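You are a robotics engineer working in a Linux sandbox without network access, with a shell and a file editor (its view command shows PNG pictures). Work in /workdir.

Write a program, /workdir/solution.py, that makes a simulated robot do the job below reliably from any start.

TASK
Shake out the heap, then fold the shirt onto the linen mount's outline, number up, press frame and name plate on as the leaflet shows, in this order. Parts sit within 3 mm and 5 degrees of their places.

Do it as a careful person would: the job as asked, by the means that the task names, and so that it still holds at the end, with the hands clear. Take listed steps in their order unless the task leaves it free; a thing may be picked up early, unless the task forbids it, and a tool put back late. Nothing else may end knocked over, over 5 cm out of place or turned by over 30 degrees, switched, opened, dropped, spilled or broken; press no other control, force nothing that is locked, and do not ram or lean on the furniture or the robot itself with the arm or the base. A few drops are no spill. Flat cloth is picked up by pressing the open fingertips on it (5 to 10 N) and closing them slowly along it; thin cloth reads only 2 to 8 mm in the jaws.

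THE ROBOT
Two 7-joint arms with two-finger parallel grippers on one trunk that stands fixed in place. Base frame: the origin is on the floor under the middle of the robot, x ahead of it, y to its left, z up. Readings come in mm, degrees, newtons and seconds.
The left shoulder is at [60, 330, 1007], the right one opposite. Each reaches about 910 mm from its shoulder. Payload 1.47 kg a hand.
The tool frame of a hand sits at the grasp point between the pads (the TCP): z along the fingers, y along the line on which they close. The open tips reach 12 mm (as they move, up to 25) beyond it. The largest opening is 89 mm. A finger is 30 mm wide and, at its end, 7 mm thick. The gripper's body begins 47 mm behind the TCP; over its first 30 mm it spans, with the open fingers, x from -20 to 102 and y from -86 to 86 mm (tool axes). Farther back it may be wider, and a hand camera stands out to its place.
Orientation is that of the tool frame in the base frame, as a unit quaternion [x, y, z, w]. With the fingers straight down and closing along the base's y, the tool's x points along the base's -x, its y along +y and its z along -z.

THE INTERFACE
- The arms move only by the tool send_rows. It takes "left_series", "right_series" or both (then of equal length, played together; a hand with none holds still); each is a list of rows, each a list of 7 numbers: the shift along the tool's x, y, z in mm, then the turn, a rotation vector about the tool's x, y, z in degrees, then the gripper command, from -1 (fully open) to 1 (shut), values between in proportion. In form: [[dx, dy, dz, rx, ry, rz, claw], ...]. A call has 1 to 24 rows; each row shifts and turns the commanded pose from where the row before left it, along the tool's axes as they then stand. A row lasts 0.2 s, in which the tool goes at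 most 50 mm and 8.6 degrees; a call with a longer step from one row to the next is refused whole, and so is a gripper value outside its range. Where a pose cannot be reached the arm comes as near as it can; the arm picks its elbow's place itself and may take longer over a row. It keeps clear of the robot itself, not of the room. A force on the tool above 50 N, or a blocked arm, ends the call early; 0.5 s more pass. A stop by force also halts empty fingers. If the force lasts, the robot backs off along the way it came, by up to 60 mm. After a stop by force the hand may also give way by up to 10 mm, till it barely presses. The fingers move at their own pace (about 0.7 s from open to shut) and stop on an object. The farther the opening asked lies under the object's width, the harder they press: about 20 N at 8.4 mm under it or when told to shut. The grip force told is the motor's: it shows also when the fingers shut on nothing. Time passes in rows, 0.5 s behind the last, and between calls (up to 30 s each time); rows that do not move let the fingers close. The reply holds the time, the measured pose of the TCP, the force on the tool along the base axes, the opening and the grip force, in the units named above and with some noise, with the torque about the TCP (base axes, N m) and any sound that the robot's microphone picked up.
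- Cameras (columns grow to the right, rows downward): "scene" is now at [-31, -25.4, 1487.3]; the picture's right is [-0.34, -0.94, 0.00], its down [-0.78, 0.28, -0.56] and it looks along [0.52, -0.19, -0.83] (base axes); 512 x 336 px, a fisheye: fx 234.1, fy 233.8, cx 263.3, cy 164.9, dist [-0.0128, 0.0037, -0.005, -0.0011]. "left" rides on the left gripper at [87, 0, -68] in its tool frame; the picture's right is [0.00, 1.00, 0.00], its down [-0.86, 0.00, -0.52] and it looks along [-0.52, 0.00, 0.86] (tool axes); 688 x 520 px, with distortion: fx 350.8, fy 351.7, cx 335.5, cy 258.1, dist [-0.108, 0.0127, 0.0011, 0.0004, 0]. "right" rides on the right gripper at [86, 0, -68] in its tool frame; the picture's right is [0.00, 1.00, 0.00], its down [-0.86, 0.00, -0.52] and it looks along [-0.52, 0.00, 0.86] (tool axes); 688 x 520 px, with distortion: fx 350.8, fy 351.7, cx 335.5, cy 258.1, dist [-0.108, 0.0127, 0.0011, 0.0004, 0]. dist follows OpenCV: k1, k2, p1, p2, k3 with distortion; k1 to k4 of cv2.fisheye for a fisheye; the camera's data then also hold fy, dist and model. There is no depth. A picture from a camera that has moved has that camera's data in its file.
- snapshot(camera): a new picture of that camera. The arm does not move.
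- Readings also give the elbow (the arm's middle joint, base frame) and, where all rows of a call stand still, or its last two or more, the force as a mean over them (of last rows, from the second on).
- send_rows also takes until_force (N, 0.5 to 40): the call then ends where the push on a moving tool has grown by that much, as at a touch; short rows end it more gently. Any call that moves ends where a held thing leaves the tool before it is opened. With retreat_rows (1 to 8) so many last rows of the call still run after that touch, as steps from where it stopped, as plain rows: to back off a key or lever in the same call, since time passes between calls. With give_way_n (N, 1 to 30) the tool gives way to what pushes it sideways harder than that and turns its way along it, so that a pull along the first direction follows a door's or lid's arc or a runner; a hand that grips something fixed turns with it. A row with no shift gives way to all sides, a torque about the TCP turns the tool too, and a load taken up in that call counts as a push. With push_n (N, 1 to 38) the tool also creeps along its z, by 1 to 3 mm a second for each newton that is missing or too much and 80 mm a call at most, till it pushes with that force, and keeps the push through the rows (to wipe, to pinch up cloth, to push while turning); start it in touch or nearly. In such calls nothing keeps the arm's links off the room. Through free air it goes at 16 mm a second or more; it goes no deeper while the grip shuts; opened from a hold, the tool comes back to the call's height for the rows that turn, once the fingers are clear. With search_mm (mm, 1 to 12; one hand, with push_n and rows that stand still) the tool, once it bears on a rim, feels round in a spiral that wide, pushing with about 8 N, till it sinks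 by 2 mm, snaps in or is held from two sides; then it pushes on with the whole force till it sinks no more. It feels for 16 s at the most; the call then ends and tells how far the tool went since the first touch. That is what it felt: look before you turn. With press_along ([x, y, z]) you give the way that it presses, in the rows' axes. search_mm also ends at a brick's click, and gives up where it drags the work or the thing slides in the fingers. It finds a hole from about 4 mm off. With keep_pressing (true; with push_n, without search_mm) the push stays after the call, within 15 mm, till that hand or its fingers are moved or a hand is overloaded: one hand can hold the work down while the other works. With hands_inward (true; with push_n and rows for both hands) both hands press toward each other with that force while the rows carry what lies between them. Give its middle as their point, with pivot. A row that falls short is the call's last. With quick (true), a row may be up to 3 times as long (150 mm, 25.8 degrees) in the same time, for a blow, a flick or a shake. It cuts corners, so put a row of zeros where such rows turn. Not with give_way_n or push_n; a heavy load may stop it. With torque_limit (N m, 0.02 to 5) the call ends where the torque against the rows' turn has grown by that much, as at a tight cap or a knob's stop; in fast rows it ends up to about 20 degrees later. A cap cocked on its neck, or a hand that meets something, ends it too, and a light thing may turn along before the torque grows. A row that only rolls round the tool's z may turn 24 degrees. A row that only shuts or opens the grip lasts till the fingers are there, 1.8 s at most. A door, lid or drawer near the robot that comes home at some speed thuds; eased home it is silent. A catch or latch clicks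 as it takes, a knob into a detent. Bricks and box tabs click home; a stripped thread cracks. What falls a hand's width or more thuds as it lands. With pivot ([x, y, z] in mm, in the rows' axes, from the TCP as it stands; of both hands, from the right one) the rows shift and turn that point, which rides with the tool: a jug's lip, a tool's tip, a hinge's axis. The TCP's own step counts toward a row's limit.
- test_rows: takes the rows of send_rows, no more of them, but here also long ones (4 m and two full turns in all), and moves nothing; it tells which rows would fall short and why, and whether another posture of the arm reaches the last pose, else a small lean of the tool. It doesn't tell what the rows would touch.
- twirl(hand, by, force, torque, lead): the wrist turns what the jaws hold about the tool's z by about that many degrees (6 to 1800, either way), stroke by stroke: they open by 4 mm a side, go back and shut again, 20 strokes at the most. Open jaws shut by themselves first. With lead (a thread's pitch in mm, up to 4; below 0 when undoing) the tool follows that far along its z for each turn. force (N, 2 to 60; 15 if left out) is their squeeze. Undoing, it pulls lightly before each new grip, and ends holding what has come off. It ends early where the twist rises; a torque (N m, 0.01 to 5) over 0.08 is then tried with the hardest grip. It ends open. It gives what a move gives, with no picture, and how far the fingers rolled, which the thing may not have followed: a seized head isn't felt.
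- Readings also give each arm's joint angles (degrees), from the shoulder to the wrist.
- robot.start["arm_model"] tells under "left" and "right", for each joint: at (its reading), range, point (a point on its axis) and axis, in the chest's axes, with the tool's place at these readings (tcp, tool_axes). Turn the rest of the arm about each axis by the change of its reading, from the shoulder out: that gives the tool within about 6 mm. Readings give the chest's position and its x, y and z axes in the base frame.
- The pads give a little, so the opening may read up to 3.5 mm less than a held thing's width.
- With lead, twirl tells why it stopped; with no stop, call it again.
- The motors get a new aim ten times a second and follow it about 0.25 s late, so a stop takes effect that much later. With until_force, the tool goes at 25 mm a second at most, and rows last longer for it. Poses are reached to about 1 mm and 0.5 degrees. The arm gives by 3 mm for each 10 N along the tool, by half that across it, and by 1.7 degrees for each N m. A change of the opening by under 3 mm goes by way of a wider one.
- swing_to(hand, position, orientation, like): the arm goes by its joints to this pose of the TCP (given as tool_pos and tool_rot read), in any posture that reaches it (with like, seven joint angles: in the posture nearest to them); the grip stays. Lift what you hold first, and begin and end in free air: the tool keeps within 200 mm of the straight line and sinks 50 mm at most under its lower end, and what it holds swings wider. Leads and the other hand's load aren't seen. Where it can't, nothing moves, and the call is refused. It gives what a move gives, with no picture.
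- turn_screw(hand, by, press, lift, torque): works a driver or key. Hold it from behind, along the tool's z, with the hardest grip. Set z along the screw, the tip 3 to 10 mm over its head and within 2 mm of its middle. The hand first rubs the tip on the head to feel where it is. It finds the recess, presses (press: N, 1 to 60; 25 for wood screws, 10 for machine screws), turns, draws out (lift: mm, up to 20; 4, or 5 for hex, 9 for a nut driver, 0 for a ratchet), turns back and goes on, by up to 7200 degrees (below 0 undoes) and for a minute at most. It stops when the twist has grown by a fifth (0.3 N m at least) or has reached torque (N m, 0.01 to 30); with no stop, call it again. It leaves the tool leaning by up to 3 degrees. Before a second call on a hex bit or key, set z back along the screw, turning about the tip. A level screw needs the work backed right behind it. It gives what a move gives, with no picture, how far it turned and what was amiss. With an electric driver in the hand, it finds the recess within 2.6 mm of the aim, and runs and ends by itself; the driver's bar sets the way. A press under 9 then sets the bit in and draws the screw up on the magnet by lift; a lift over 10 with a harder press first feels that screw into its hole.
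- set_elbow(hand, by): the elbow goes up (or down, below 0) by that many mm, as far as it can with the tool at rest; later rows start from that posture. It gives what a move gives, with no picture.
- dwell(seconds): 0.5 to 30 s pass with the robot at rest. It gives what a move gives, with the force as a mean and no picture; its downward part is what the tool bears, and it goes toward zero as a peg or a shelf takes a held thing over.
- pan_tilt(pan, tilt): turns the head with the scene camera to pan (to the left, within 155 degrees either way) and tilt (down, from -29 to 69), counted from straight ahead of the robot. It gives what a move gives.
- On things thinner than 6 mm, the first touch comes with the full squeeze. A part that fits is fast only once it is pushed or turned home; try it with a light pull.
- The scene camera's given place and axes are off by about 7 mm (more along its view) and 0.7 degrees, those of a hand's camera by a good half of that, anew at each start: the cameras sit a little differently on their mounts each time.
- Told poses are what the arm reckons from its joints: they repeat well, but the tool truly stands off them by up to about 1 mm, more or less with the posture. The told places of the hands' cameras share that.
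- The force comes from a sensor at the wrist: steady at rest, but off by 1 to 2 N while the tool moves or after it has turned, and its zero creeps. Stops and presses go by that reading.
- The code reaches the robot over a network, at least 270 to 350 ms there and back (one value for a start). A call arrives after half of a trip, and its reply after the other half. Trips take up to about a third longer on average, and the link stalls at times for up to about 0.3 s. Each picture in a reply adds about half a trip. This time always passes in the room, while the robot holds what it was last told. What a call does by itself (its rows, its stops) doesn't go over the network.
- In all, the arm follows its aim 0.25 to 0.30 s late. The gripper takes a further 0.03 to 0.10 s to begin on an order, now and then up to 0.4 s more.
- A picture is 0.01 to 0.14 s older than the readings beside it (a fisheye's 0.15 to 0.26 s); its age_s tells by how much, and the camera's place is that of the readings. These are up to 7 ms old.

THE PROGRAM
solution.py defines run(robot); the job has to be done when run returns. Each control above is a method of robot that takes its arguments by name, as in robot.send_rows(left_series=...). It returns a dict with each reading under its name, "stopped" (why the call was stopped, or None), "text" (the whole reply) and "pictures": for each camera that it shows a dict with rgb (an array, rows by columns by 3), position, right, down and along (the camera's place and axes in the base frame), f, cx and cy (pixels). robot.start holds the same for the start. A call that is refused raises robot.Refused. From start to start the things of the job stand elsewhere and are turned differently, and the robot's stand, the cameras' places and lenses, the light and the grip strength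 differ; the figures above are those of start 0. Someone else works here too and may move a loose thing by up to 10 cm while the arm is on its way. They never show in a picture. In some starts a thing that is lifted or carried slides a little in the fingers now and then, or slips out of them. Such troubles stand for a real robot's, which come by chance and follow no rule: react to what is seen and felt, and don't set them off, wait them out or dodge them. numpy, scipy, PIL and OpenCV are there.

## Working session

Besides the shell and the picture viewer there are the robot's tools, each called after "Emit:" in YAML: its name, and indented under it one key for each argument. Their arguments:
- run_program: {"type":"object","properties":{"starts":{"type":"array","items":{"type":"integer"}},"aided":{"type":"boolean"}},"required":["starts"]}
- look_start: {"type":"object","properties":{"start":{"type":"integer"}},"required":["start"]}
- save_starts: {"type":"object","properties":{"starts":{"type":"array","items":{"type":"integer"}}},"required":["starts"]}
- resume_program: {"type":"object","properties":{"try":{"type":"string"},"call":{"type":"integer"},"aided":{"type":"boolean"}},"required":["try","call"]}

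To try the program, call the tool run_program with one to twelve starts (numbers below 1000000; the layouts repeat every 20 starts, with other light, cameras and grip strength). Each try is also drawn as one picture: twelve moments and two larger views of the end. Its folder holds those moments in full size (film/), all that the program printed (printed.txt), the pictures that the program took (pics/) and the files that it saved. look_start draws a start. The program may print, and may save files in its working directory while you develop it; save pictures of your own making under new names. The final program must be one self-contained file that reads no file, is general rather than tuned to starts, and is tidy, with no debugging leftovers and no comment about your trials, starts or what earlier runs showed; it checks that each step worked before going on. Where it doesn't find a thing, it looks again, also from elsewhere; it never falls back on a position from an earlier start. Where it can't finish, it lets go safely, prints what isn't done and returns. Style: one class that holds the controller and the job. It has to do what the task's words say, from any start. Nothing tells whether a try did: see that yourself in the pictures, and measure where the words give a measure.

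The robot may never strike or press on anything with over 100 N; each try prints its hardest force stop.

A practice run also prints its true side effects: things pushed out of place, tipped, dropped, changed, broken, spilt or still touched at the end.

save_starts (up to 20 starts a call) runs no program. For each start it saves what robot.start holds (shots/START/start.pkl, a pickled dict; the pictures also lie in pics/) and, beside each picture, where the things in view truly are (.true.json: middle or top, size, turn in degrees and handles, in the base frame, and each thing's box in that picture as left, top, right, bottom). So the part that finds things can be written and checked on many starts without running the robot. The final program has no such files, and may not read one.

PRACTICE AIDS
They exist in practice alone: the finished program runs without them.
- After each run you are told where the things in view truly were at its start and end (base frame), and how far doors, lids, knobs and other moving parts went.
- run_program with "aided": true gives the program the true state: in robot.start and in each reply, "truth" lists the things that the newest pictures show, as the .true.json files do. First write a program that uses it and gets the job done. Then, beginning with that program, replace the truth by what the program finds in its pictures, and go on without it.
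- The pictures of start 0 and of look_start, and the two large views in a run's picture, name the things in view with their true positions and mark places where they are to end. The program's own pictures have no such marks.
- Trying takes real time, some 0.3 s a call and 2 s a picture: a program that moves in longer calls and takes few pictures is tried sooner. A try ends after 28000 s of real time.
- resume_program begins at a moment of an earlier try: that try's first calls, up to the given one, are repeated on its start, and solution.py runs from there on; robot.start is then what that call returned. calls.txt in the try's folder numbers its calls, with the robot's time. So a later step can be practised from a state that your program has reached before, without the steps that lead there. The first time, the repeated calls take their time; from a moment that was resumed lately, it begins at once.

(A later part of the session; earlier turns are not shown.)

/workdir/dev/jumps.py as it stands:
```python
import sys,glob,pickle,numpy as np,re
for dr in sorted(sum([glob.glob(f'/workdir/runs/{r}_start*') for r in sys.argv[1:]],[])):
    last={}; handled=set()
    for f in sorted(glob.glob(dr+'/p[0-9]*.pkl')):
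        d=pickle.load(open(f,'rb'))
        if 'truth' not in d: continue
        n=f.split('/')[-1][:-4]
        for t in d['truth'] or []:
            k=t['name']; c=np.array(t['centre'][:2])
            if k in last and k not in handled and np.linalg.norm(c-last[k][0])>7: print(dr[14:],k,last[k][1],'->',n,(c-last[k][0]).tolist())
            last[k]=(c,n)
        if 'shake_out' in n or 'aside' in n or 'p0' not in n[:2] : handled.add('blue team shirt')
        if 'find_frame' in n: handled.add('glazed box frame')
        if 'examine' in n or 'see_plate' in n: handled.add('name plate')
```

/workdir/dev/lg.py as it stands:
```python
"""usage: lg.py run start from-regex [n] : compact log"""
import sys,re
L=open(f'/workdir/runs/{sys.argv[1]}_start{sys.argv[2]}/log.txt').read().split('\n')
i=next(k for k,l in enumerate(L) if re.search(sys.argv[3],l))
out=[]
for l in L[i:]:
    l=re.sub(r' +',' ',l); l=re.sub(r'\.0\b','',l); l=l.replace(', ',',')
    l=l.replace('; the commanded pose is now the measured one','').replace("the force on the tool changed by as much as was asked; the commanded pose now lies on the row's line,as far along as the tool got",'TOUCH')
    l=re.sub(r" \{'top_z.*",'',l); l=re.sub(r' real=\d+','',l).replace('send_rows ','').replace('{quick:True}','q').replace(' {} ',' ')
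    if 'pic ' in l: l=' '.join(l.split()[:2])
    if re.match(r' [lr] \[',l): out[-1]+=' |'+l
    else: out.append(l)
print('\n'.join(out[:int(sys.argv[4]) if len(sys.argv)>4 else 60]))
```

```bash
cd /workdir; python3 dev/lg.py 017 94 "> pat_in" 150 | cut -c1-250 | grep -v "^ true [nb]" | head -120
```

```text
 > pat_in(arr(499,2)) 
 #174 swing_to 0 {hand:left} t=465.3 | l [453,26,923] h-0 l-18 r-0 e[133.5,-131.2,-145.2] F[0.1,-0.9,-1.2] g88.8/0 q[41,8,-3,115,0,57,38] el[131,273,1290]
 #175 2 t=466.6 | l [453,27,924] h1 l0 r0 e[-0.4,0.6,1] F[0.7,-0.6,-0.9] g0/23 q[40,7,-3,116,0,57,38] el[130,274,1291]
 < pat_in = True
 > see_packet([381.8,157.9],0.5) 
 > see_shirt([381.8,157.9],420) {thickness:12}
 #176 24 t=472.3 | l [413,58,793] h1 l0 r0 e[-0.3,-0.4,-0.2] F[0.5,-0.6,-0.6] g0/23 q[35,13,3,133,-1,34,39] el[154,262,1281]
 #177 24 t=478 | l [404,267,793] h1 l0 r0 e[0.8,0.1,0.4] F[0.4,-0.6,-0.7] g0/23 q[21,-3,-11,154,-1,29,12] el[99,325,1302]
 #178 24 t=484.5 | l [380,164,848] h1 l0 r0 e[0.4,-1.3,-0.2] F[0.3,-0.8,-0.8] g0/23 q[29,-9,-1,149,0,41,28] el[64,329,1305]
 #179 15 t=488.5 | l [443,256,930] h1 l0 r0 e[0.3,-2,0] F[0.2,-1.1,-1.1] g0/23 q[24,-13,-13,137,-3,56,14] el[51,347,1304]
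 #180 swing_to 0 {hand:left} t=491.9 | l [400,321,1120] h1 l0 r0 e[-43,62.6,190.1] F[0.7,0.2,-0.9] g0/23 q[1,-26,0,116,0,89,91] el[-20,332,1294]
 #181 2 t=493.1 | l [400,322,1120] h90 l0 r0 e[0,0.6,0] F[0.4,0.2,-1] g88.8/0 q[1,-26,0,116,0,89,91] el[-20,331,1294]
 #182 swing_to 0 {hand:left} t=495.4 | l [320,157,1068] h90 l0 r0 e[-80,-164.9,-51.7] F[1.1,-0.6,-1.7] g88.8/0 q[62,-47,-13,141,-24,74,56] el[-15,492,1245]
pic p183_see_packet_l
 < see_shirt = Cloth(A=374,print=1432)
 < see_packet = (Cloth(A=374,print=1432),[282.5,160.7,-3.7],213.8,195.3)
 > pat_in(arr(491,2)) 
 #184 swing_to 0 {hand:left} t=498.3 | l [442,31,923] h0 l-18 r-0 e[121.9,-126.7,-145.4] F[0.5,-0.7,-0.9] g88.8/0 q[41,6,-3,118,0,57,38] el[123,279,1293]
 #185 2 t=499.5 | l [442,32,923] h1 l0 r0 e[-0,0.7,-0.4] F[0.3,-1,-0.8] g0/23 q[41,6,-3,118,0,57,38] el[122,279,1294]
 < pat_in = True
 > see_packet([381.8,157.9],0.5) 
 > see_shirt([381.8,157.9],420) {thickness:12}
 #186 24 t=505.3 | l [395,57,821] h1 l0 r0 e[-0.3,-0.6,0.5] F[0,-0.7,-0.3] g0/23 q[36,6,3,136,-1,37,40] el[127,278,1292]
 #187 15 t=509.1 | l [352,57,931] h1 l0 r0 e[-0.2,-0.4,1] F[0.2,-1.1,-0.9] g0/23 q[37,-11,6,135,1,55,43] el[51,329,1305]
 #188 swing_to 0 {hand:left} t=511.3 | l [400,322,1120] h1 l0 r0 e[47.4,264.5,190.4] F[0.3,0.2,-0.9] g0/23 q[1,-26,0,116,0,89,91] el[-20,331,1294]
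 #189 2 t=512.6 | l [400,321,1119] h90 l0 r0 e[0.5,-0.5,-1.1] F[0.2,0.3,-1.2] g88.8/0 q[1,-26,1,117,0,89,91] el[-20,330,1294]
 #190 swing_to 0 {hand:left} t=514.8 | l [320,157,1068] h90 l0 r0 e[-80,-163.9,-50.8] F[1,-0.9,-1.7] g88.8/0 q[61,-46,-13,141,-24,74,56] el[-14,491,1246]
pic p191_see_packet_l
 < see_shirt = Cloth(A=372,print=1412)
 < see_packet = (Cloth(A=372,print=1412),[282.6,159.8,-3],214,193.9)
 > pat_in(arr(491,2)) 
 #192 swing_to 0 {hand:left} t=517.5 | l [459,35,923] h-0 l-18 r-0 e[138.1,-122.3,-145.2] F[0.6,0.1,-1.1] g88.8/0 q[41,8,-5,115,1,57,36] el[131,274,1290]
 #193 2 t=519.3 | l [458,35,923] h1 l0 r0 e[-0.1,-0.1,-0.2] F[0.4,-0.6,-0.8] g0/19 q[41,8,-5,116,1,57,37] el[131,274,1291]
 < pat_in = True
 > see_packet([381.8,157.9],0.5) 
 > see_shirt([381.8,157.9],420) {thickness:12}
 #194 24 t=525 | l [424,58,821] h1 l0 r0 e[-0.6,-0,0.6] F[0.2,-0.5,-0.8] g0/19 q[34,10,2,131,-1,38,38] el[143,270,1287]
 #195 15 t=529.1 | l [380,57,931] h1 l0 r0 e[-0.7,-0.7,0.6] F[0.4,-0.7,-0.5] g0/19 q[35,-7,5,131,1,56,40] el[70,317,1304]
 #196 swing_to 0 {hand:left} t=531.1 | l [400,322,1120] h1 l0 r0 e[19.1,264.4,189.9] F[0.2,0.3,-0.8] g0/19 q[1,-26,0,116,0,89,91] el[-19,330,1294]
 #197 2 t=532.4 | l [400,321,1120] h90 l0 r0 e[0.4,-1,0.3] F[0.2,0.2,-1] g88.8/0 q[1,-26,1,116,0,89,91] el[-19,330,1294]
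 #198 swing_to 0 {hand:left} t=534.6 | l [320,158,1068] h90 l0 r0 e[-80.5,-162.9,-52.6] F[0.7,-0.7,-1.3] g88.8/0 q[61,-47,-13,141,-24,74,56] el[-15,492,1245]
pic p199_see_packet_l
 < see_shirt = Cloth(A=371,print=1384)
 < see_packet = (Cloth(A=371,print=1384),[282.5,158.3,-2],214,193)
FINAL sides [[-6,15],[2,6]] size 214 193 yaw -2.5 print [ 2. -6.]
REQUIRE FAILED the shirt does not lie neatly in the outline
RESULT None
 > fit_frame() 
 > find_frame() 
 > locate((frame,(291,251),<lambda>,16,0.1),83,([409.1,-508.9,-5.7],(400,-542.1),(400,-367.1),(400,-717.1),(400,-192.1),(400,-17.1),(400,157.9))) 
 #200 swing_to 0 {hand:left} t=537.5 | l [400,322,1120] h0 l-18 r0 e[80.2,163.8,51.8] F[0.4,0.7,-1.2] g88.8/0 q[0,-26,1,116,0,89,91] el[-20,330,1294]
 #201 swing_to 0 {hand:right} t=540.6 | r [348,-509,1131] h-90 l0 r0 e[-51.2,-29.4,12.2] F[-0.1,-0.7,-0.2] g88.8/0 q[-39,-38,0,128,12,76,-41] el[-49,-242,1269]
pic p202_find_frame_r
 true glazed box frame [411,-510,787] -6 0 [751,823]
 true linen mount [381,159,759] 0 0 [752,767]
 < locate = ([408.9,-509.1,-5.8],83.3)
 > draw_frame() 
 > grip_rails({right:(0,116.5)}) 
 #203 swing_to 0 {hand:right} t=545.5 | r [400,-478,1120] h0 l-18 r0 e[52.3,30.6,-11.6] F[-0.5,-1,-0.1] g88.8/0 q[-26,-20,2,112,0,88,66] el[17,-307,1301]
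 #204 swing_to 0 {hand:right} t=547.9 | r [420,-392,967] h-90 l-0 r0 e[20.6,85.6,-152.8] F[0.1,-0.8,0.1] g88.8/0 q[8,-21,-16,137,-7,63,2] el[5,-353,1299]
 #205 2 t=549.1 | r [421,-394,967] h-6 l0 r0 e[0.2,-0.4,0.3] F[0,-0.3,0.1] g44.8/0 q[8,-20,-17,136,-6,64,1] el[8,-353,1299]
 #206 5 t=551 | r [421,-394,859] h-6 l0 r0 e[0.2,-0.5,-0.2] F[0,-0.4,0.3] g44.5/0 q[8,-10,-18,147,-5,43,0] el[59,-347,1304]
 #207 16 {until_force:3} t=553.9 | r [421,-393,835] h-6 l0 r0 e[0.5,0.2,22.3] F[-0.5,0.3,0.8] g44.8/0 q[8,-7,-18,148,-4,38,-1] el[77,-344,1304]
 TEXT stopped in row 10 (right hand): TOUCH
 #208 1 t=555 | r [421,-394,835] h-6 l0 r0 e[-0.2,-0.6,-0.2] F[0,0.5,0.7] g44.5/0 q[8,-7,-19,149,-3,38,-2] el[75,-345,1304]
 #209 6 t=557.2 | r [421,-393,837] h-6 l0 r0 e[0.4,-0.2,1] F[2.2,-1.3,1.9] g17.9/28 q[8,-7,-18,148,-4,38,-1] el[75,-344,1304]
 < grip_rails = {right:835.6}
 #210 23 t=562.7 | r [451,-86,841] h-6 l0 r0 e[-0.7,0.7,-0.5] F[0.1,-0.3,-3.6] g18.5/28 q[27,9,5,129,0,43,38] el[145,-282,1288]
 #211 9 {until_force:5} t=564.9 | r [452,-85,828] h-6 l0 r0 e[-0.5,0.8,11.8] F[-0.1,0.7,-2.1] g17.9/28 q[28,10,4,129,-1,41,38] el[151,-278,1285]
 TEXT stopped in row 7 (right hand): TOUCH
 > open_up({right:(0,116.5)}) 
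 > find_frame() 
 > locate((frame,(291,251),<lambda>,16,0.1),72,([440.2,-202.1,-5.8],(400,-192.1),(400,-367.1),(400,-17.1),(400,-542.1),(400,157.9),(400,-717.1))) 
 #212 8 t=567.9 | r [451,-86,969] h-6 l0 r0 e[-0.4,-1.1,-0.9] F[0.1,0.3,-0.7] g44.8/0 q[27,-2,5,118,0,63,37] el[97,-306,1301]
 #213 swing_to 0 {hand:right} t=570.8 | r [400,-478,1120] h-6 l0 r0 e[-51.5,-393,150.1] F[-0.2,-0.1,-0.2] g44.8/0 q[-26,-20,2,112,0,88,66] el[16,-307,1301]
 #214 2 t=572.8 | r [400,-479,1120] h-90 l0 r0 e[0.1,-0.3,0] F[-0.1,0.2,-0.5] g88.8/0 q[-26,-20,2,112,0,88,66] el[16,-307,1301]
 #215 swing_to 0 {hand:left} t=575.5 | l [378,-203,1121] h90 l0 r0 e[-21.9,-524.4,1.5] F[1.2,-1.4,-1.2] g88.8/0 q[82,27,-25,62,-5,84,60] el[107,160,1247]
pic p216_find_frame_l
 true glazed box frame [441,-202,776] -6 0 [740,812]
 < locate = ([442.3,-202.7,-5.5],73.5)
 > check_mount() 
 > locate((mount's pad,(312,272),<lambda>,10,0.1),18,([381.8,157.9,0.5],[381.8,277.9,0.5],[381.8,37.9,0.5]),left) 
 #217 swing_to 0 {hand:left} t=579.8 | l [320,158,1066] h0 l-18 r-0 e[-58.1,361.2,-55] F[0.7,-0.8,-1.4] g88.8/0 q[62,-47,-14,142,-25,74,57] el[-12,494,1244]
pic p218_check_mount_l
 true glazed box frame [441,-202,776] -6 0 [740,812]
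 true linen mount [381,159,759] 0 0 [752,767]
 < locate = ([381.5,158.2,0.5],18.1)
 > carry_frame() 
 > grip_rails({left:[-60,116.5],right:[60,-116.5]}) 
 #219 swing_to 0 {hand:left} t=585.3 | l [400,322,1120] h0 l-18 r-0 e[80.1,163.8,53.6] F[0,0.4,-1] g88.8/0 q[0,-26,1,116,0,89,91] el[-19,330,1294]
 #220 swing_to 0 {hand:left} t=587.4 | l [393,-82,957] h90 l0 r-0 e[-7.1,-404.2,-162.9] F[0.2,-0.7,-0.6] g88.8/0 q[49,12,2,104,0,64,46] el[132,244,1283]
 #221 2 t=588.6 | l [394,-80,958] h-5 l0 r0 e[0.8,0.6,0.7] F[0.2,-0.4,-0.5] g44.8/0 q[49,12,2,104,0,64,45] el[132,245,1283]
 #222 swing_to 0 {hand:right} t=590.9 | r [491,-324,957] h-90 l0 r0 e[90.7,154.7,-162.8] F[0.2,0.2,0] g88.8/0 q[-3,-7,3,126,0,61,6] el[78,-328,1304]
 #223 2 t=592.1 | r [490,-325,957] h-5 l0 r0 e[-0.4,-0.6,0.2] F[0,0.4,-0.3] g44.5/0 q[-3,-7,3,126,0,61,6] el[78,-328,1304]
 #224 5 t=594 | l [394,-80,849] h-5 l0 r0 e[0.5,1.1,-0.2] F[0,-0.7,-0.7] g44.8/0 q[49,19,2,112,-2,48,46] el[155,219,1266] | r [491,-325,849] h-5 l0 r0 e[0.4,-0.3,-0.4] F[-0.2,0.2,-0.4] g44.5/0 q[-3,3,3,135,0,42,6] el[128,-330,1297]
 #225 16 {until_force:3} t=597 | l [394,-80,824] h-5 l0 r0 e[0.7,1.3,21.2] F[-0.2,-0.4,0.9] g44.8/0 q[48,22,3,114,-2,45,46] el[162,211,1260]
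 TEXT stopped in row 11 (left hand): TOUCH
 #226 1 t=598.1 | l [393,-82,824] h-5 l0 r0 e[-0.6,-0.9,-0.3] F[0,-0.4,0.5] g44.8/0 q[49,22,3,113,-2,45,47] el[162,210,1260]
 #227 16 {until_force:3} t=601.1 | r [491,-325,824] h-5 l0 r0 e[0.5,-0.3,21.1] F[-0.2,-0.2,0.5] g44.5/0 q[-2,6,3,136,0,38,6] el[143,-331,1293]
 TEXT stopped in row 11 (right hand): TOUCH
 #228 1 t=602.1 | r [491,-324,824] h-5 l0 r0 e[-0.3,0.1,-0.7] F[0,0.1,0] g44.8/0 q[-2,6,3,136,0,38,6] el[143,-331,1293]
 #229 6 t=604.4 | l [394,-81,826] h-5 l0 r0 e[-0.1,0,1.4] F[-0.7,-0.2,2.1] g17.9/28 q[48,22,3,113,-2,45,47] el[162,211,1260] | r [491,-325,826] h-5 l0 r0 e[-0.1,-0.4,1.4] F[-0.5,-0.8,2.1] g17.9/28 q[-2,6,3,136,-1,38,7] el[142,-330,1293]
 < grip_rails = {left:824.7,right:824.6}
 #230 21 t=609.5 | l [319,274,906] h1 l0 r0 e[-1.4,0.6,-2.2] F[-1.9,0.6,-0.6] g17.9/28 q[27,-40,-15,160,-11,59,22] el[-67,409,1264] | r [442,41,908] h1 l0 r0 e[-1.3,-0.6,0.1] F[1.6,-0.8,-4.1] g17.9/28 q[23,16,23,108,-8,57,49] el[170,-261,1275]
 > seat_frame({left:[-60,116.5],right:[60,-116.5]},{left:846,right:846}) 
 #231 4 t=611.2 | l [320,275,864] h1 l0 r0 e[-1.1,1,-1.9] F[-1.1,0.8,-1.8] g17.9/28 q[26,-35,-16,165,-12,49,21] el[-46,398,1277] | r [442,42,866] h1 l0 r0 e[-0.7,-0,0.1] F[1.4,-0.8,-2.9] g17.9/28 q[24,20,22,111,-9,51,50] el[184,-254,1267]
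 #232 11 {until_force:6} t=614 | l [321,274,850] h1 l0 r0 e[0.3,0.7,6.4] F[-0.7,0.7,-2.2] g17.9/28 q[26,-32,-16,166,-12,46,21] el[-33,392,1283] | r [443,42,850] h1 l0 r0 e[-0,-0.4,6.5] F[1.1,-0.5,-2.3] g17.9/27 q[24,21,22,112,-10,49,51] el[190,-251,1
 TEXT stopped in row 10 (left hand): TOUCH
 #233 3 {push_n:4} t=615.5 | l [321,274,848] h1 l0 r0 e[0.2,0.4,-2.7] F[-0.9,4.5,-0.7] g17.9/28 q[26,-31,-16,166,-12,45,22] el[-31,391,1284] | r [443,42,847] h1 l0 r0 e[0.4,-0.3,-3.1] F[1,-3.1,0] g17.9/28 q[24,22,22,111,-10,49,51] el[192,-250,1261]
 #234 5 {push_n:12} t=617.4 | l [321,274,846] h1 l0 r-0 e[-0.3,0.1,-1.3] F[-5,9.4,10.1] g17.9/28 q[26,-31,-16,166,-12,45,22] el[-30,390,1284] | r [443,42,846] h1 l-0 r0 e[-0.4,0.1,-1.1] F[-2.1,-5.1,9.5] g17.9/28 q[24,22,22,111,-11,49,51] el[193,-249,
 TEXT heard: snap
 > open_up((left,right)) 
 > find_frame() 
 > locate((frame,(291,251),<lambda>,16,0.1),92,([381.8,157.9,0.5],(400,157.9),(400,-17.1),(400,-192.1),(400,-367.1),(400,-542.1),(400,-717.1))) 
 #235 7 t=620.1 | l [320,274,965] h1 l0 r-0 e[-0.8,-0.8,-4.9] F[0.4,0.2,0] g45.1/0 q[26,-43,-12,153,-8,70,21] el[-82,411,1255] | r [443,42,963] h1 l-0 r0 e[0.3,0.3,-6.6] F[0.4,-0.3,0.1] g45.1/0 q[23,14,23,102,-6,66,48] el[159,-265,1280]
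 #236 swing_to 0 {hand:right} t=622.9 | r [401,-478,1120] h1 l-0 r0 e[-41.8,-519.4,150.1] F[-0.2,0.3,0.2] g45.1/0 q[-25,-20,1,112,0,88,66] el[15,-308,1300]
 #237 2 t=624.1 | r [400,-479,1120] h-90 l0 r0 e[-0.1,-0.4,0.3] F[-0.3,0.3,-0.1] g88.8/0 q[-25,-20,1,112,0,88,66] el[15,-308,1300]
 #238 swing_to 0 {hand:left} t=626.5 | l [321,158,1140] h1 l0 r-0 e[0.2,-116.2,170] F[1.2,0.2,-0.8] g45.1/0 q[39,-42,2,129,-10,80,41] el[-65,428,1259]
 #239 2 t=628.6 | l [319,157,1141] h0 l-18 r0 e[-0.6,-0.8,0.9] F[0.8,-0.1,-0.6] g88.8/0 q[39,-42,2,129,-10,80,41] el[-65,428,1259]
pic p240_find_frame_l
```

```bash
cd /workdir; python3 dev/jumps.py 017 2>&1 | grep -v "plate\|frame" | cut -c1-220 | head -20
```

```text
017_start94 linen mount p127_tuck_in_r -> p139_tuck_in_r [1.0, 10.0]
017_start94 mounting pad p127_tuck_in_r -> p139_tuck_in_r [0.0, 9.0]
```

```bash
cd /workdir; python3 dev/lg.py 017 94 "pic p127" 48 | cut -c1-330
```

```text
pic p127_tuck_in_r
 < see_shirt = Cloth(A=1005,print=0)
edge [82,82,82,84,84,84,85,86,86,86,87,88,88,88,90,90,90,90,90,90,90,90,90,90,90,88,88,88,86,88,88,90,90,90,90,90,91,91,91,90]
 < tuck_in = Cloth(A=1005,print=0)
 > fold_side(Cloth(A=1005,print=0),[705.1,-95.4,180.1],1) 
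 #128 swing_to 0 {hand:right} t=340.2 | r [400,-479,1120] h0 l-18 r0 e[-25.6,-383.6,-47.9] F[0.6,0.1,0.3] g88.8/0 q[-25,-20,1,112,0,88,66] el[15,-308,1300]
 > pinch({right:[391.1,57.3]},{right:0}) 
 #129 11 q t=343.2 | r [389,58,797] h0 l0 r0 e[-1.7,0.6,-0.8] F[0.7,-0.1,0.2] g40.3/0 q[18,26,33,118,-21,42,64] el[210,-252,1252]
 #130 7 {push_n:6} t=347.3 | r [393,54,792] h0 l0 r0 e[1.6,-3,-6] F[0.1,-7.5,7] g3.9/28 q[18,26,33,118,-22,41,65] el[212,-251,1250]
 > pinch({left:[670.9,41.3]},{left:0}) 
 #131 17 q t=351.6 | l [670,43,769] h0 l0 r0 e[-1.3,1.3,-1.6] F[1,-0.1,0.1] g40/0 q[18,55,12,68,-12,58,31] el[313,238,1133] | r [389,31,821] h-0 l0 r-35 e[-1.8,2.6,-2.3] F[0.9,0,0.5] g3.6/28 q[-31,31,70,144,9,4,22] el[229,-373,1248]
 #132 7 {push_n:6} t=355.1 | l [672,38,768] h0 l0 r0 e[1.4,-3.7,-2] F[0.6,-3.2,5.5] g5.9/22 q[18,55,12,68,-12,57,31] el[314,236,1131]
 > fold_over({left:[671,-58.2],right:[391.3,-84]},{left:(0,-10),right:(0,-25)},15,{left:((0.1,18),(0.4,32),(0.8,22)),right:((0.2,35),(0.5,42),(0.8,22))}) 
 > tuck_in([705.1,-95.4,180.1],1) 
 > see_shirt([487.6,-95.7]) {thickness:7}
 #133 15 q t=360 | l [665,-66,906] h-0 l-15 r0 e[1,2.2,-8.1] F[1.3,-0.9,-1.4] g31.9/0 q[31,47,8,62,-17,61,43] el[271,194,1167] | r [391,-105,912] h-0 l0 r-25 e[0.3,-0.4,0.1] F[0.4,-0.3,0.5] g31.9/0 q[-96,29,122,148,-4,36,29] el[91,-453,1276]
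 #134 swing_to 0 {hand:left} t=363.3 | l [400,321,1120] h-0 l-15 r0 e[-264.5,389.1,205.8] F[0.5,0.1,-1.1] g31.9/0 q[1,-25,0,116,0,89,91] el[-18,331,1294]
 #135 2 t=364.9 | l [400,322,1121] h90 l0 r0 e[0.3,0.2,0.6] F[0.6,0.2,-0.9] g88.8/0 q[1,-26,1,116,0,89,91] el[-20,330,1294]
 #136 swing_to 0 {hand:right} t=368.5 | r [400,-478,1120] h-0 l0 r-25 e[8.6,-374.1,208.2] F[0.5,0.1,-0.2] g31.9/0 q[-26,-20,2,112,1,88,66] el[15,-307,1300]
 #137 2 t=369.8 | r [401,-479,1119] h-90 l0 r0 e[0.8,-0.3,-1.1] F[0.5,-0.2,0] g88.8/0 q[-26,-20,2,112,1,88,66] el[16,-307,1301]
 #138 swing_to 0 {hand:right} t=372.9 | r [426,-97,1168] h-90 l0 r0 e[24.8,382.1,49.5] F[0.2,0,-0.1] g88.8/0 q[41,-18,-2,107,-12,77,40] el[28,-359,1302]
pic p139_tuck_in_r
 < see_shirt = Cloth(A=767,print=0)
edge [84,84,85,86,87,88,88,88,89,90,90,92,92,94,94,94,94,94,94,94,94,94,94,94,94,92,94,96,98,98,100,102,104,107,108,108,108,108,108,106]
 #140 swing_to 0 {hand:right} t=376.6 | r [400,-478,1120] h-0 l-18 r-0 e[-25.6,-381.5,-48.7] F[0.5,-0.1,0.2] g88.8/0 q[-24,-20,0,112,0,88,66] el[15,-311,1301]
 > pinch({left:[332.8,-15.7]},{left:0}) {gap:30}
 #141 10 q t=379.7 | l [332,-16,770] h0 l0 r0 e[-1.3,0.1,0] F[0.3,-0.5,0.2] g30.5/0 q[30,16,21,135,-11,30,60] el[162,249,1275]
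 #142 7 {push_n:6} t=382.7 | l [334,-16,769] h0 l0 r0 e[1.2,0.2,-1.7] F[1.8,0.8,5] g2.8/27 q[30,16,21,135,-11,30,60] el[163,249,1274]
 > fold_over({left:[332.9,-52.8]},{left:(0,0)},15,{left:((0.3,12),(0.7,12))}) 
 > see_shirt([487.6,-95.7]) {thickness:7}
 #143 10 q t=385.7 | l [331,-63,910] h-0 l0 r0 e[-1.2,-0.5,-4.1] F[0.7,-1,-1.3] g31.9/0 q[31,6,25,120,-3,55,57] el[115,271,1294]
 #144 swing_to 0 {hand:left} t=387.4 | l [400,322,1121] h-0 l0 r0 e[67.7,384.4,206.2] F[0.3,0.4,-1] g31.9/0 q[-4,-26,4,116,2,89,89] el[-20,321,1294]
 #145 2 t=388.7 | l [400,321,1120] h90 l0 r0 e[0.5,-0.3,-0.4] F[0.8,0.3,-1.2] g88.8/0 q[-4,-26,4,116,2,89,90] el[-19,320,1294]
 #146 swing_to 0 {hand:right} t=391.9 | r [426,-97,1169] h-90 l0 r0 e[25.9,381.5,48.9] F[0.4,-0.1,0] g88.8/0 q[41,-18,-2,107,-12,77,40] el[29,-359,1302]
pic p147_tuck_in_r
 < see_shirt = Cloth(A=747,print=0)
edge [84,85,86,88,88,90,90,90,90,92,92,92,94,94,94,96,96,96,96,96,96,96,96,96,94,94,92,92,92,92,92,92,92,92,90,88,85,83,81,78]
 < tuck_in = Cloth(A=747,print=0)
 > fold_hem(Cloth(A=747,print=0),[705.1,-95.4,180.1]) 
 > pinch_pair([691.9,-35.8],[692.1,-145.7]) {lean:12}
 #148 swing_to 0 {hand:right} t=394.9 | r [400,-479,1120] h0 l-18 r-0 e[-25.8,-382.2,-48.7] F[0,0,-0.1] g88.8/0 q[-25,-20,1,112,0,88,66] el[16,-308,1301]
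 > pinch({left:[691.9,-35.8],right:[692.1,-145.7]},{left:90.1,right:-89.9}) {lean:12}
 #149 10 q t=397.8 | l [692,-26,774] h90 l20 r0 e[-0.2,1.3,-0.4] F[0,-0.1,0.6] g40/0 q[16,61,15,62,6,51,109] el[325,239,1106] | r [694,-150,774] h-90 l10 r0 e[1.6,-0.6,0.9] F[0.1,0,0.4] g40/0 q[1,50,17,80,-4,50,104] el[315,-311,1159]
 #150 7 {push_n:6} t=402.7 | l [693,-32,770] h90 l20 r0 e[1.1,-4.2,-3.9] F[-0.4,0.2,5.4] g3.6/28 q[16,62,15,60,7,51,109] el[327,236,1100] | r [693,-148,772] h-90 l10 r0 e[0.6,2,-1.2] F[-0.2,0.3,6.3] g3.9/28 q[1,50,17,80,-4,49,104] el[316,-309,1158]
 > fold_over({left:[294.5,-36.3],right:[294.6,-146.2]},{left:(0,12),right:(0,-12)},24,{left:((0.1,75),(0.4,135),(0.7,128),(0.9,62)),right:((0.1,75),(0.4,135),(0.7,128),(0.9,62))}) 
 > see_packet([378.8,-95.9],180.1) 
 > see_shirt([378.8,-95.9],420) {thickness:12}
 #151 24 t=408.6 | l [288,-31,784] h90 l10 r0 e[-1.3,0.6,-4.3] F[0.5,0.4,-0.7] g32.5/0 q[32,9,23,145,6,19,140] el[129,261,1288] | r [289,-152,786] h-90 l10 r0 e[-0.6,-1.8,-2.4] F[0.3,0,0] g31.6/0 q[9,-15,31,168,40,25,93] el[23,-309,1302]
```

```bash
cd /workdir; for s in 84 86 88 89 90 91 92 94 95; do echo -n "$s: "; grep -oE "heard: [a-z, ]*|> (seat_frame|seat_plate|press_plate|shift_plate|aim_plate|carry_plate)|search_mm|push_n:(4|12|22|15)\b|until_force:(12|22)|left the tool" runs/017_start$s/log.txt | tr '\n' ';'; echo; grep -E "true (name plate|glazed|linen mount)" runs/017_start$s/log.txt | tail -3 | sed 's/ *true//' | tr '\n' ' '; echo; done; python3 dev/lg.py 017 91 "> fit_plate" 200 | grep -E "^ ?(>|<|!|TEXT|true name)" | cut -c1-150
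```

```text
84: > seat_frame;heard: snap ;> carry_plate;> seat_plate;> aim_plate;search_mm;> press_plate;push_n:15;until_force:12;heard: snap;
 glazed box frame [380.0, 250.0, 796.0] 0.0 0 [760.0, 832.0]  name plate [243.0, 250.0, 832.0] -1.0 0 [827.0, 838.0]  linen mount [380.0, 250.0, 759.0] 0.0 0 [752.0, 767.0] 
86: > seat_frame;heard: snap ;> carry_plate;> seat_plate;> aim_plate;> press_plate;push_n:15;until_force:12;heard: snap ;
 glazed box frame [380.0, 149.0, 796.0] 0.0 0 [760.0, 832.0]  name plate [243.0, 149.0, 832.0] -1.0 0 [827.0, 838.0]  linen mount [380.0, 149.0, 759.0] 0.0 0 [752.0, 767.0] 
88: > seat_frame;heard: snap ;> carry_plate;left the tool;left the tool;left the tool;> shift_plate;> carry_plate;> seat_plate;> aim_plate;search_mm;heard: snap ;
 glazed box frame [380.0, 249.0, 796.0] 0.0 0 [760.0, 832.0]  name plate [243.0, 249.0, 832.0] 0.0 0 [827.0, 838.0]  linen mount [380.0, 249.0, 759.0] 0.0 0 [752.0, 767.0] 
89: > seat_frame;push_n:12;heard: snap;> carry_plate;> seat_plate;> aim_plate;> press_plate;push_n:15;until_force:12;heard: snap;
 glazed box frame [381.0, 250.0, 796.0] 0.0 0 [760.0, 832.0]  name plate [243.0, 250.0, 832.0] -1.0 0 [827.0, 838.0]  linen mount [381.0, 250.0, 759.0] 0.0 0 [752.0, 767.0] 
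90: > seat_frame;heard: snap;> carry_plate;> seat_plate;> aim_plate;search_mm;> press_plate;push_n:15;until_force:12;heard: snap ;
 glazed box frame [380.0, 249.0, 796.0] 0.0 0 [760.0, 832.0]  name plate [243.0, 249.0, 832.0] 0.0 0 [827.0, 838.0]  linen mount [380.0, 249.0, 759.0] 0.0 0 [752.0, 767.0] 
91: > seat_frame;push_n:4;push_n:4;push_n:4;push_n:4;push_n:4;heard: snap;> carry_plate;left the tool;left the tool;left the tool;left the tool;left the tool;left the tool;left the tool;> shift_plate;> carry_plate;> seat_plate;> aim_plate;heard: snap ;heard: pop;> press_plate;push_n:15;until_force:12;heard: snap;
 glazed box frame [379.0, 252.0, 796.0] 0.0 0 [760.0, 832.0]  name plate [242.0, 252.0, 832.0] 1.0 0 [827.0, 838.0]  linen mount [379.0, 252.0, 759.0] 0.0 0 [752.0, 767.0] 
92: > seat_frame;push_n:4;push_n:4;push_n:12;push_n:22;heard: snap;> carry_plate;> seat_plate;> aim_plate;> press_plate;push_n:15;until_force:12;heard: snap;
 glazed box frame [381.0, 250.0, 796.0] 0.0 0 [760.0, 832.0]  name plate [244.0, 250.0, 832.0] -1.0 0 [827.0, 838.0]  linen mount [381.0, 250.0, 759.0] 0.0 0 [752.0, 767.0] 
94: > seat_frame;push_n:4;push_n:12;heard: snap;> carry_plate;> seat_plate;> aim_plate;search_mm;heard: snap ;
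 glazed box frame [381.0, 158.0, 796.0] 1.0 0 [760.0, 832.0]  name plate [244.0, 157.0, 832.0] 0.0 0 [827.0, 838.0]  linen mount [381.0, 158.0, 759.0] 0.0 0 [752.0, 767.0] 
95: > seat_frame;heard: snap ;> carry_plate;> seat_plate;> aim_plate;search_mm;heard: snap ;
 glazed box frame [380.0, 250.0, 796.0] 0.0 0 [760.0, 832.0]  name plate [243.0, 249.0, 832.0] 1.0 0 [827.0, 838.0]  linen mount [380.0, 250.0, 759.0] 0.0 0 [752.0, 767.0] 
 > fit_plate() 
 > pick_plate() 
 > find_plate() 
 true name plate [234,-419,757] -7 0 [751,763]
 < find_plate = 751
 > see_plate(right,751) 
 true name plate [234,-419,757] -7 0 [751,763]
 < see_plate = 0
 > grip_plate(right,([231,-421.2,799.7],83.8,-30,0,34),16,(6,1.2,1.2,3.6,5.2)) 
 TEXT stopped in row 9 (right hand): TOUCH
 < pick_plate = (right,751)
 > carry_plate(right,751,[243.3,251.1,0.5]) 
 TEXT stopped in row 12 (right hand): the held thing left the tool
 ! carry_plate: stopped in row 12 (right hand): the held thing left the tool
 ! fit_plate: stopped in row 12 (right hand): the held thing left the tool
 > set_down() 
 > open_up((left,right)) 
 > fit_plate() 
 > pick_plate() 
 > find_plate() 
 true name plate [322,-303,752] -18 14 [738,765]
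 < find_plate = 751
 > see_plate(left,751) 
 true name plate [322,-303,752] -18 14 [738,765]
 < see_plate = 0
 > grip_plate(left,([323.1,-305.3,799.7],-107.7,-30,0,34),16,(6,1.2,1.2,3.6,5.2)) 
 TEXT stopped in row 8 (left hand): TOUCH
 TEXT stopped in row 10 (left hand): the held thing left the tool
 ! grip_plate: stopped in row 10 (left hand): the held thing left the tool
 ! pick_plate: stopped in row 10 (left hand): the held thing left the tool
 ! fit_plate: stopped in row 10 (left hand): the held thing left the tool
 > set_down() 
 > open_up((left,right)) 
 > fit_plate() 
 > pick_plate() 
 > find_plate() 
 true name plate [319,-301,751] -15 15 [737,765]
 < find_plate = 751
 > see_plate(left,751) 
 true name plate [366,-221,745] -14 38 [736,755]
 ! see_plate: the name plate is not where it was expected
 ! pick_plate: the name plate is not where it was expected
 ! fit_plate: the name plate is not where it was expected
 > set_down() 
 > open_up((left,right)) 
 > fit_plate() 
 > pick_plate() 
 > find_plate() 
 true name plate [366,-221,745] -14 38 [736,755]
 < find_plate = 751
 > see_plate(right,751) 
 true name plate [366,-221,745] -14 38 [736,755]
 < see_plate = -38
 > shift_plate(right,751,-38) 
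 > grip_plate(right,([354.8,-220.5,796],-13.7,-20,0,76),68,(3)) 
 TEXT stopped in row 13 (right hand): TOUCH
 TEXT stopped in row 14 (right hand): TOUCH
 > find_plate() 
 true name plate [436,-7,746] 0 0 [740,751]
 < find_plate = 751
 > see_plate(right,751) 
 true name plate [436,-7,746] 0 0 [740,751]
 < see_plate = 0
 > grip_plate(right,([433.5,-8.1,799.7],89.8,-30,0,34),16,(6,1.2,1.2,3.6,5.2)) 
 TEXT stopped in row 12 (right hand): TOUCH
 < pick_plate = (right,751)
 > carry_plate(right,751,[243.3,251.1,0.5]) 
 > seat_plate(right,[243.3,251.1,0.5]) 
 > aim_plate(right,[243.3,251.1,0.5]) 
 true name plate [284,209,847] 0 7 [840,854]
 < aim_plate = [240.6,250.3,1.4]
 TEXT heard: snap | stopped in row 9 (right hand): TOUCH
 TEXT heard: pop
 > press_plate(right,[243.3,251.1,0.5]) 
 TEXT stopped in row 4 (left hand): TOUCH
 TEXT heard: snap
 > see_plate(right,826) 
 true name plate [242,252,832] 1 0 [827,838]
```

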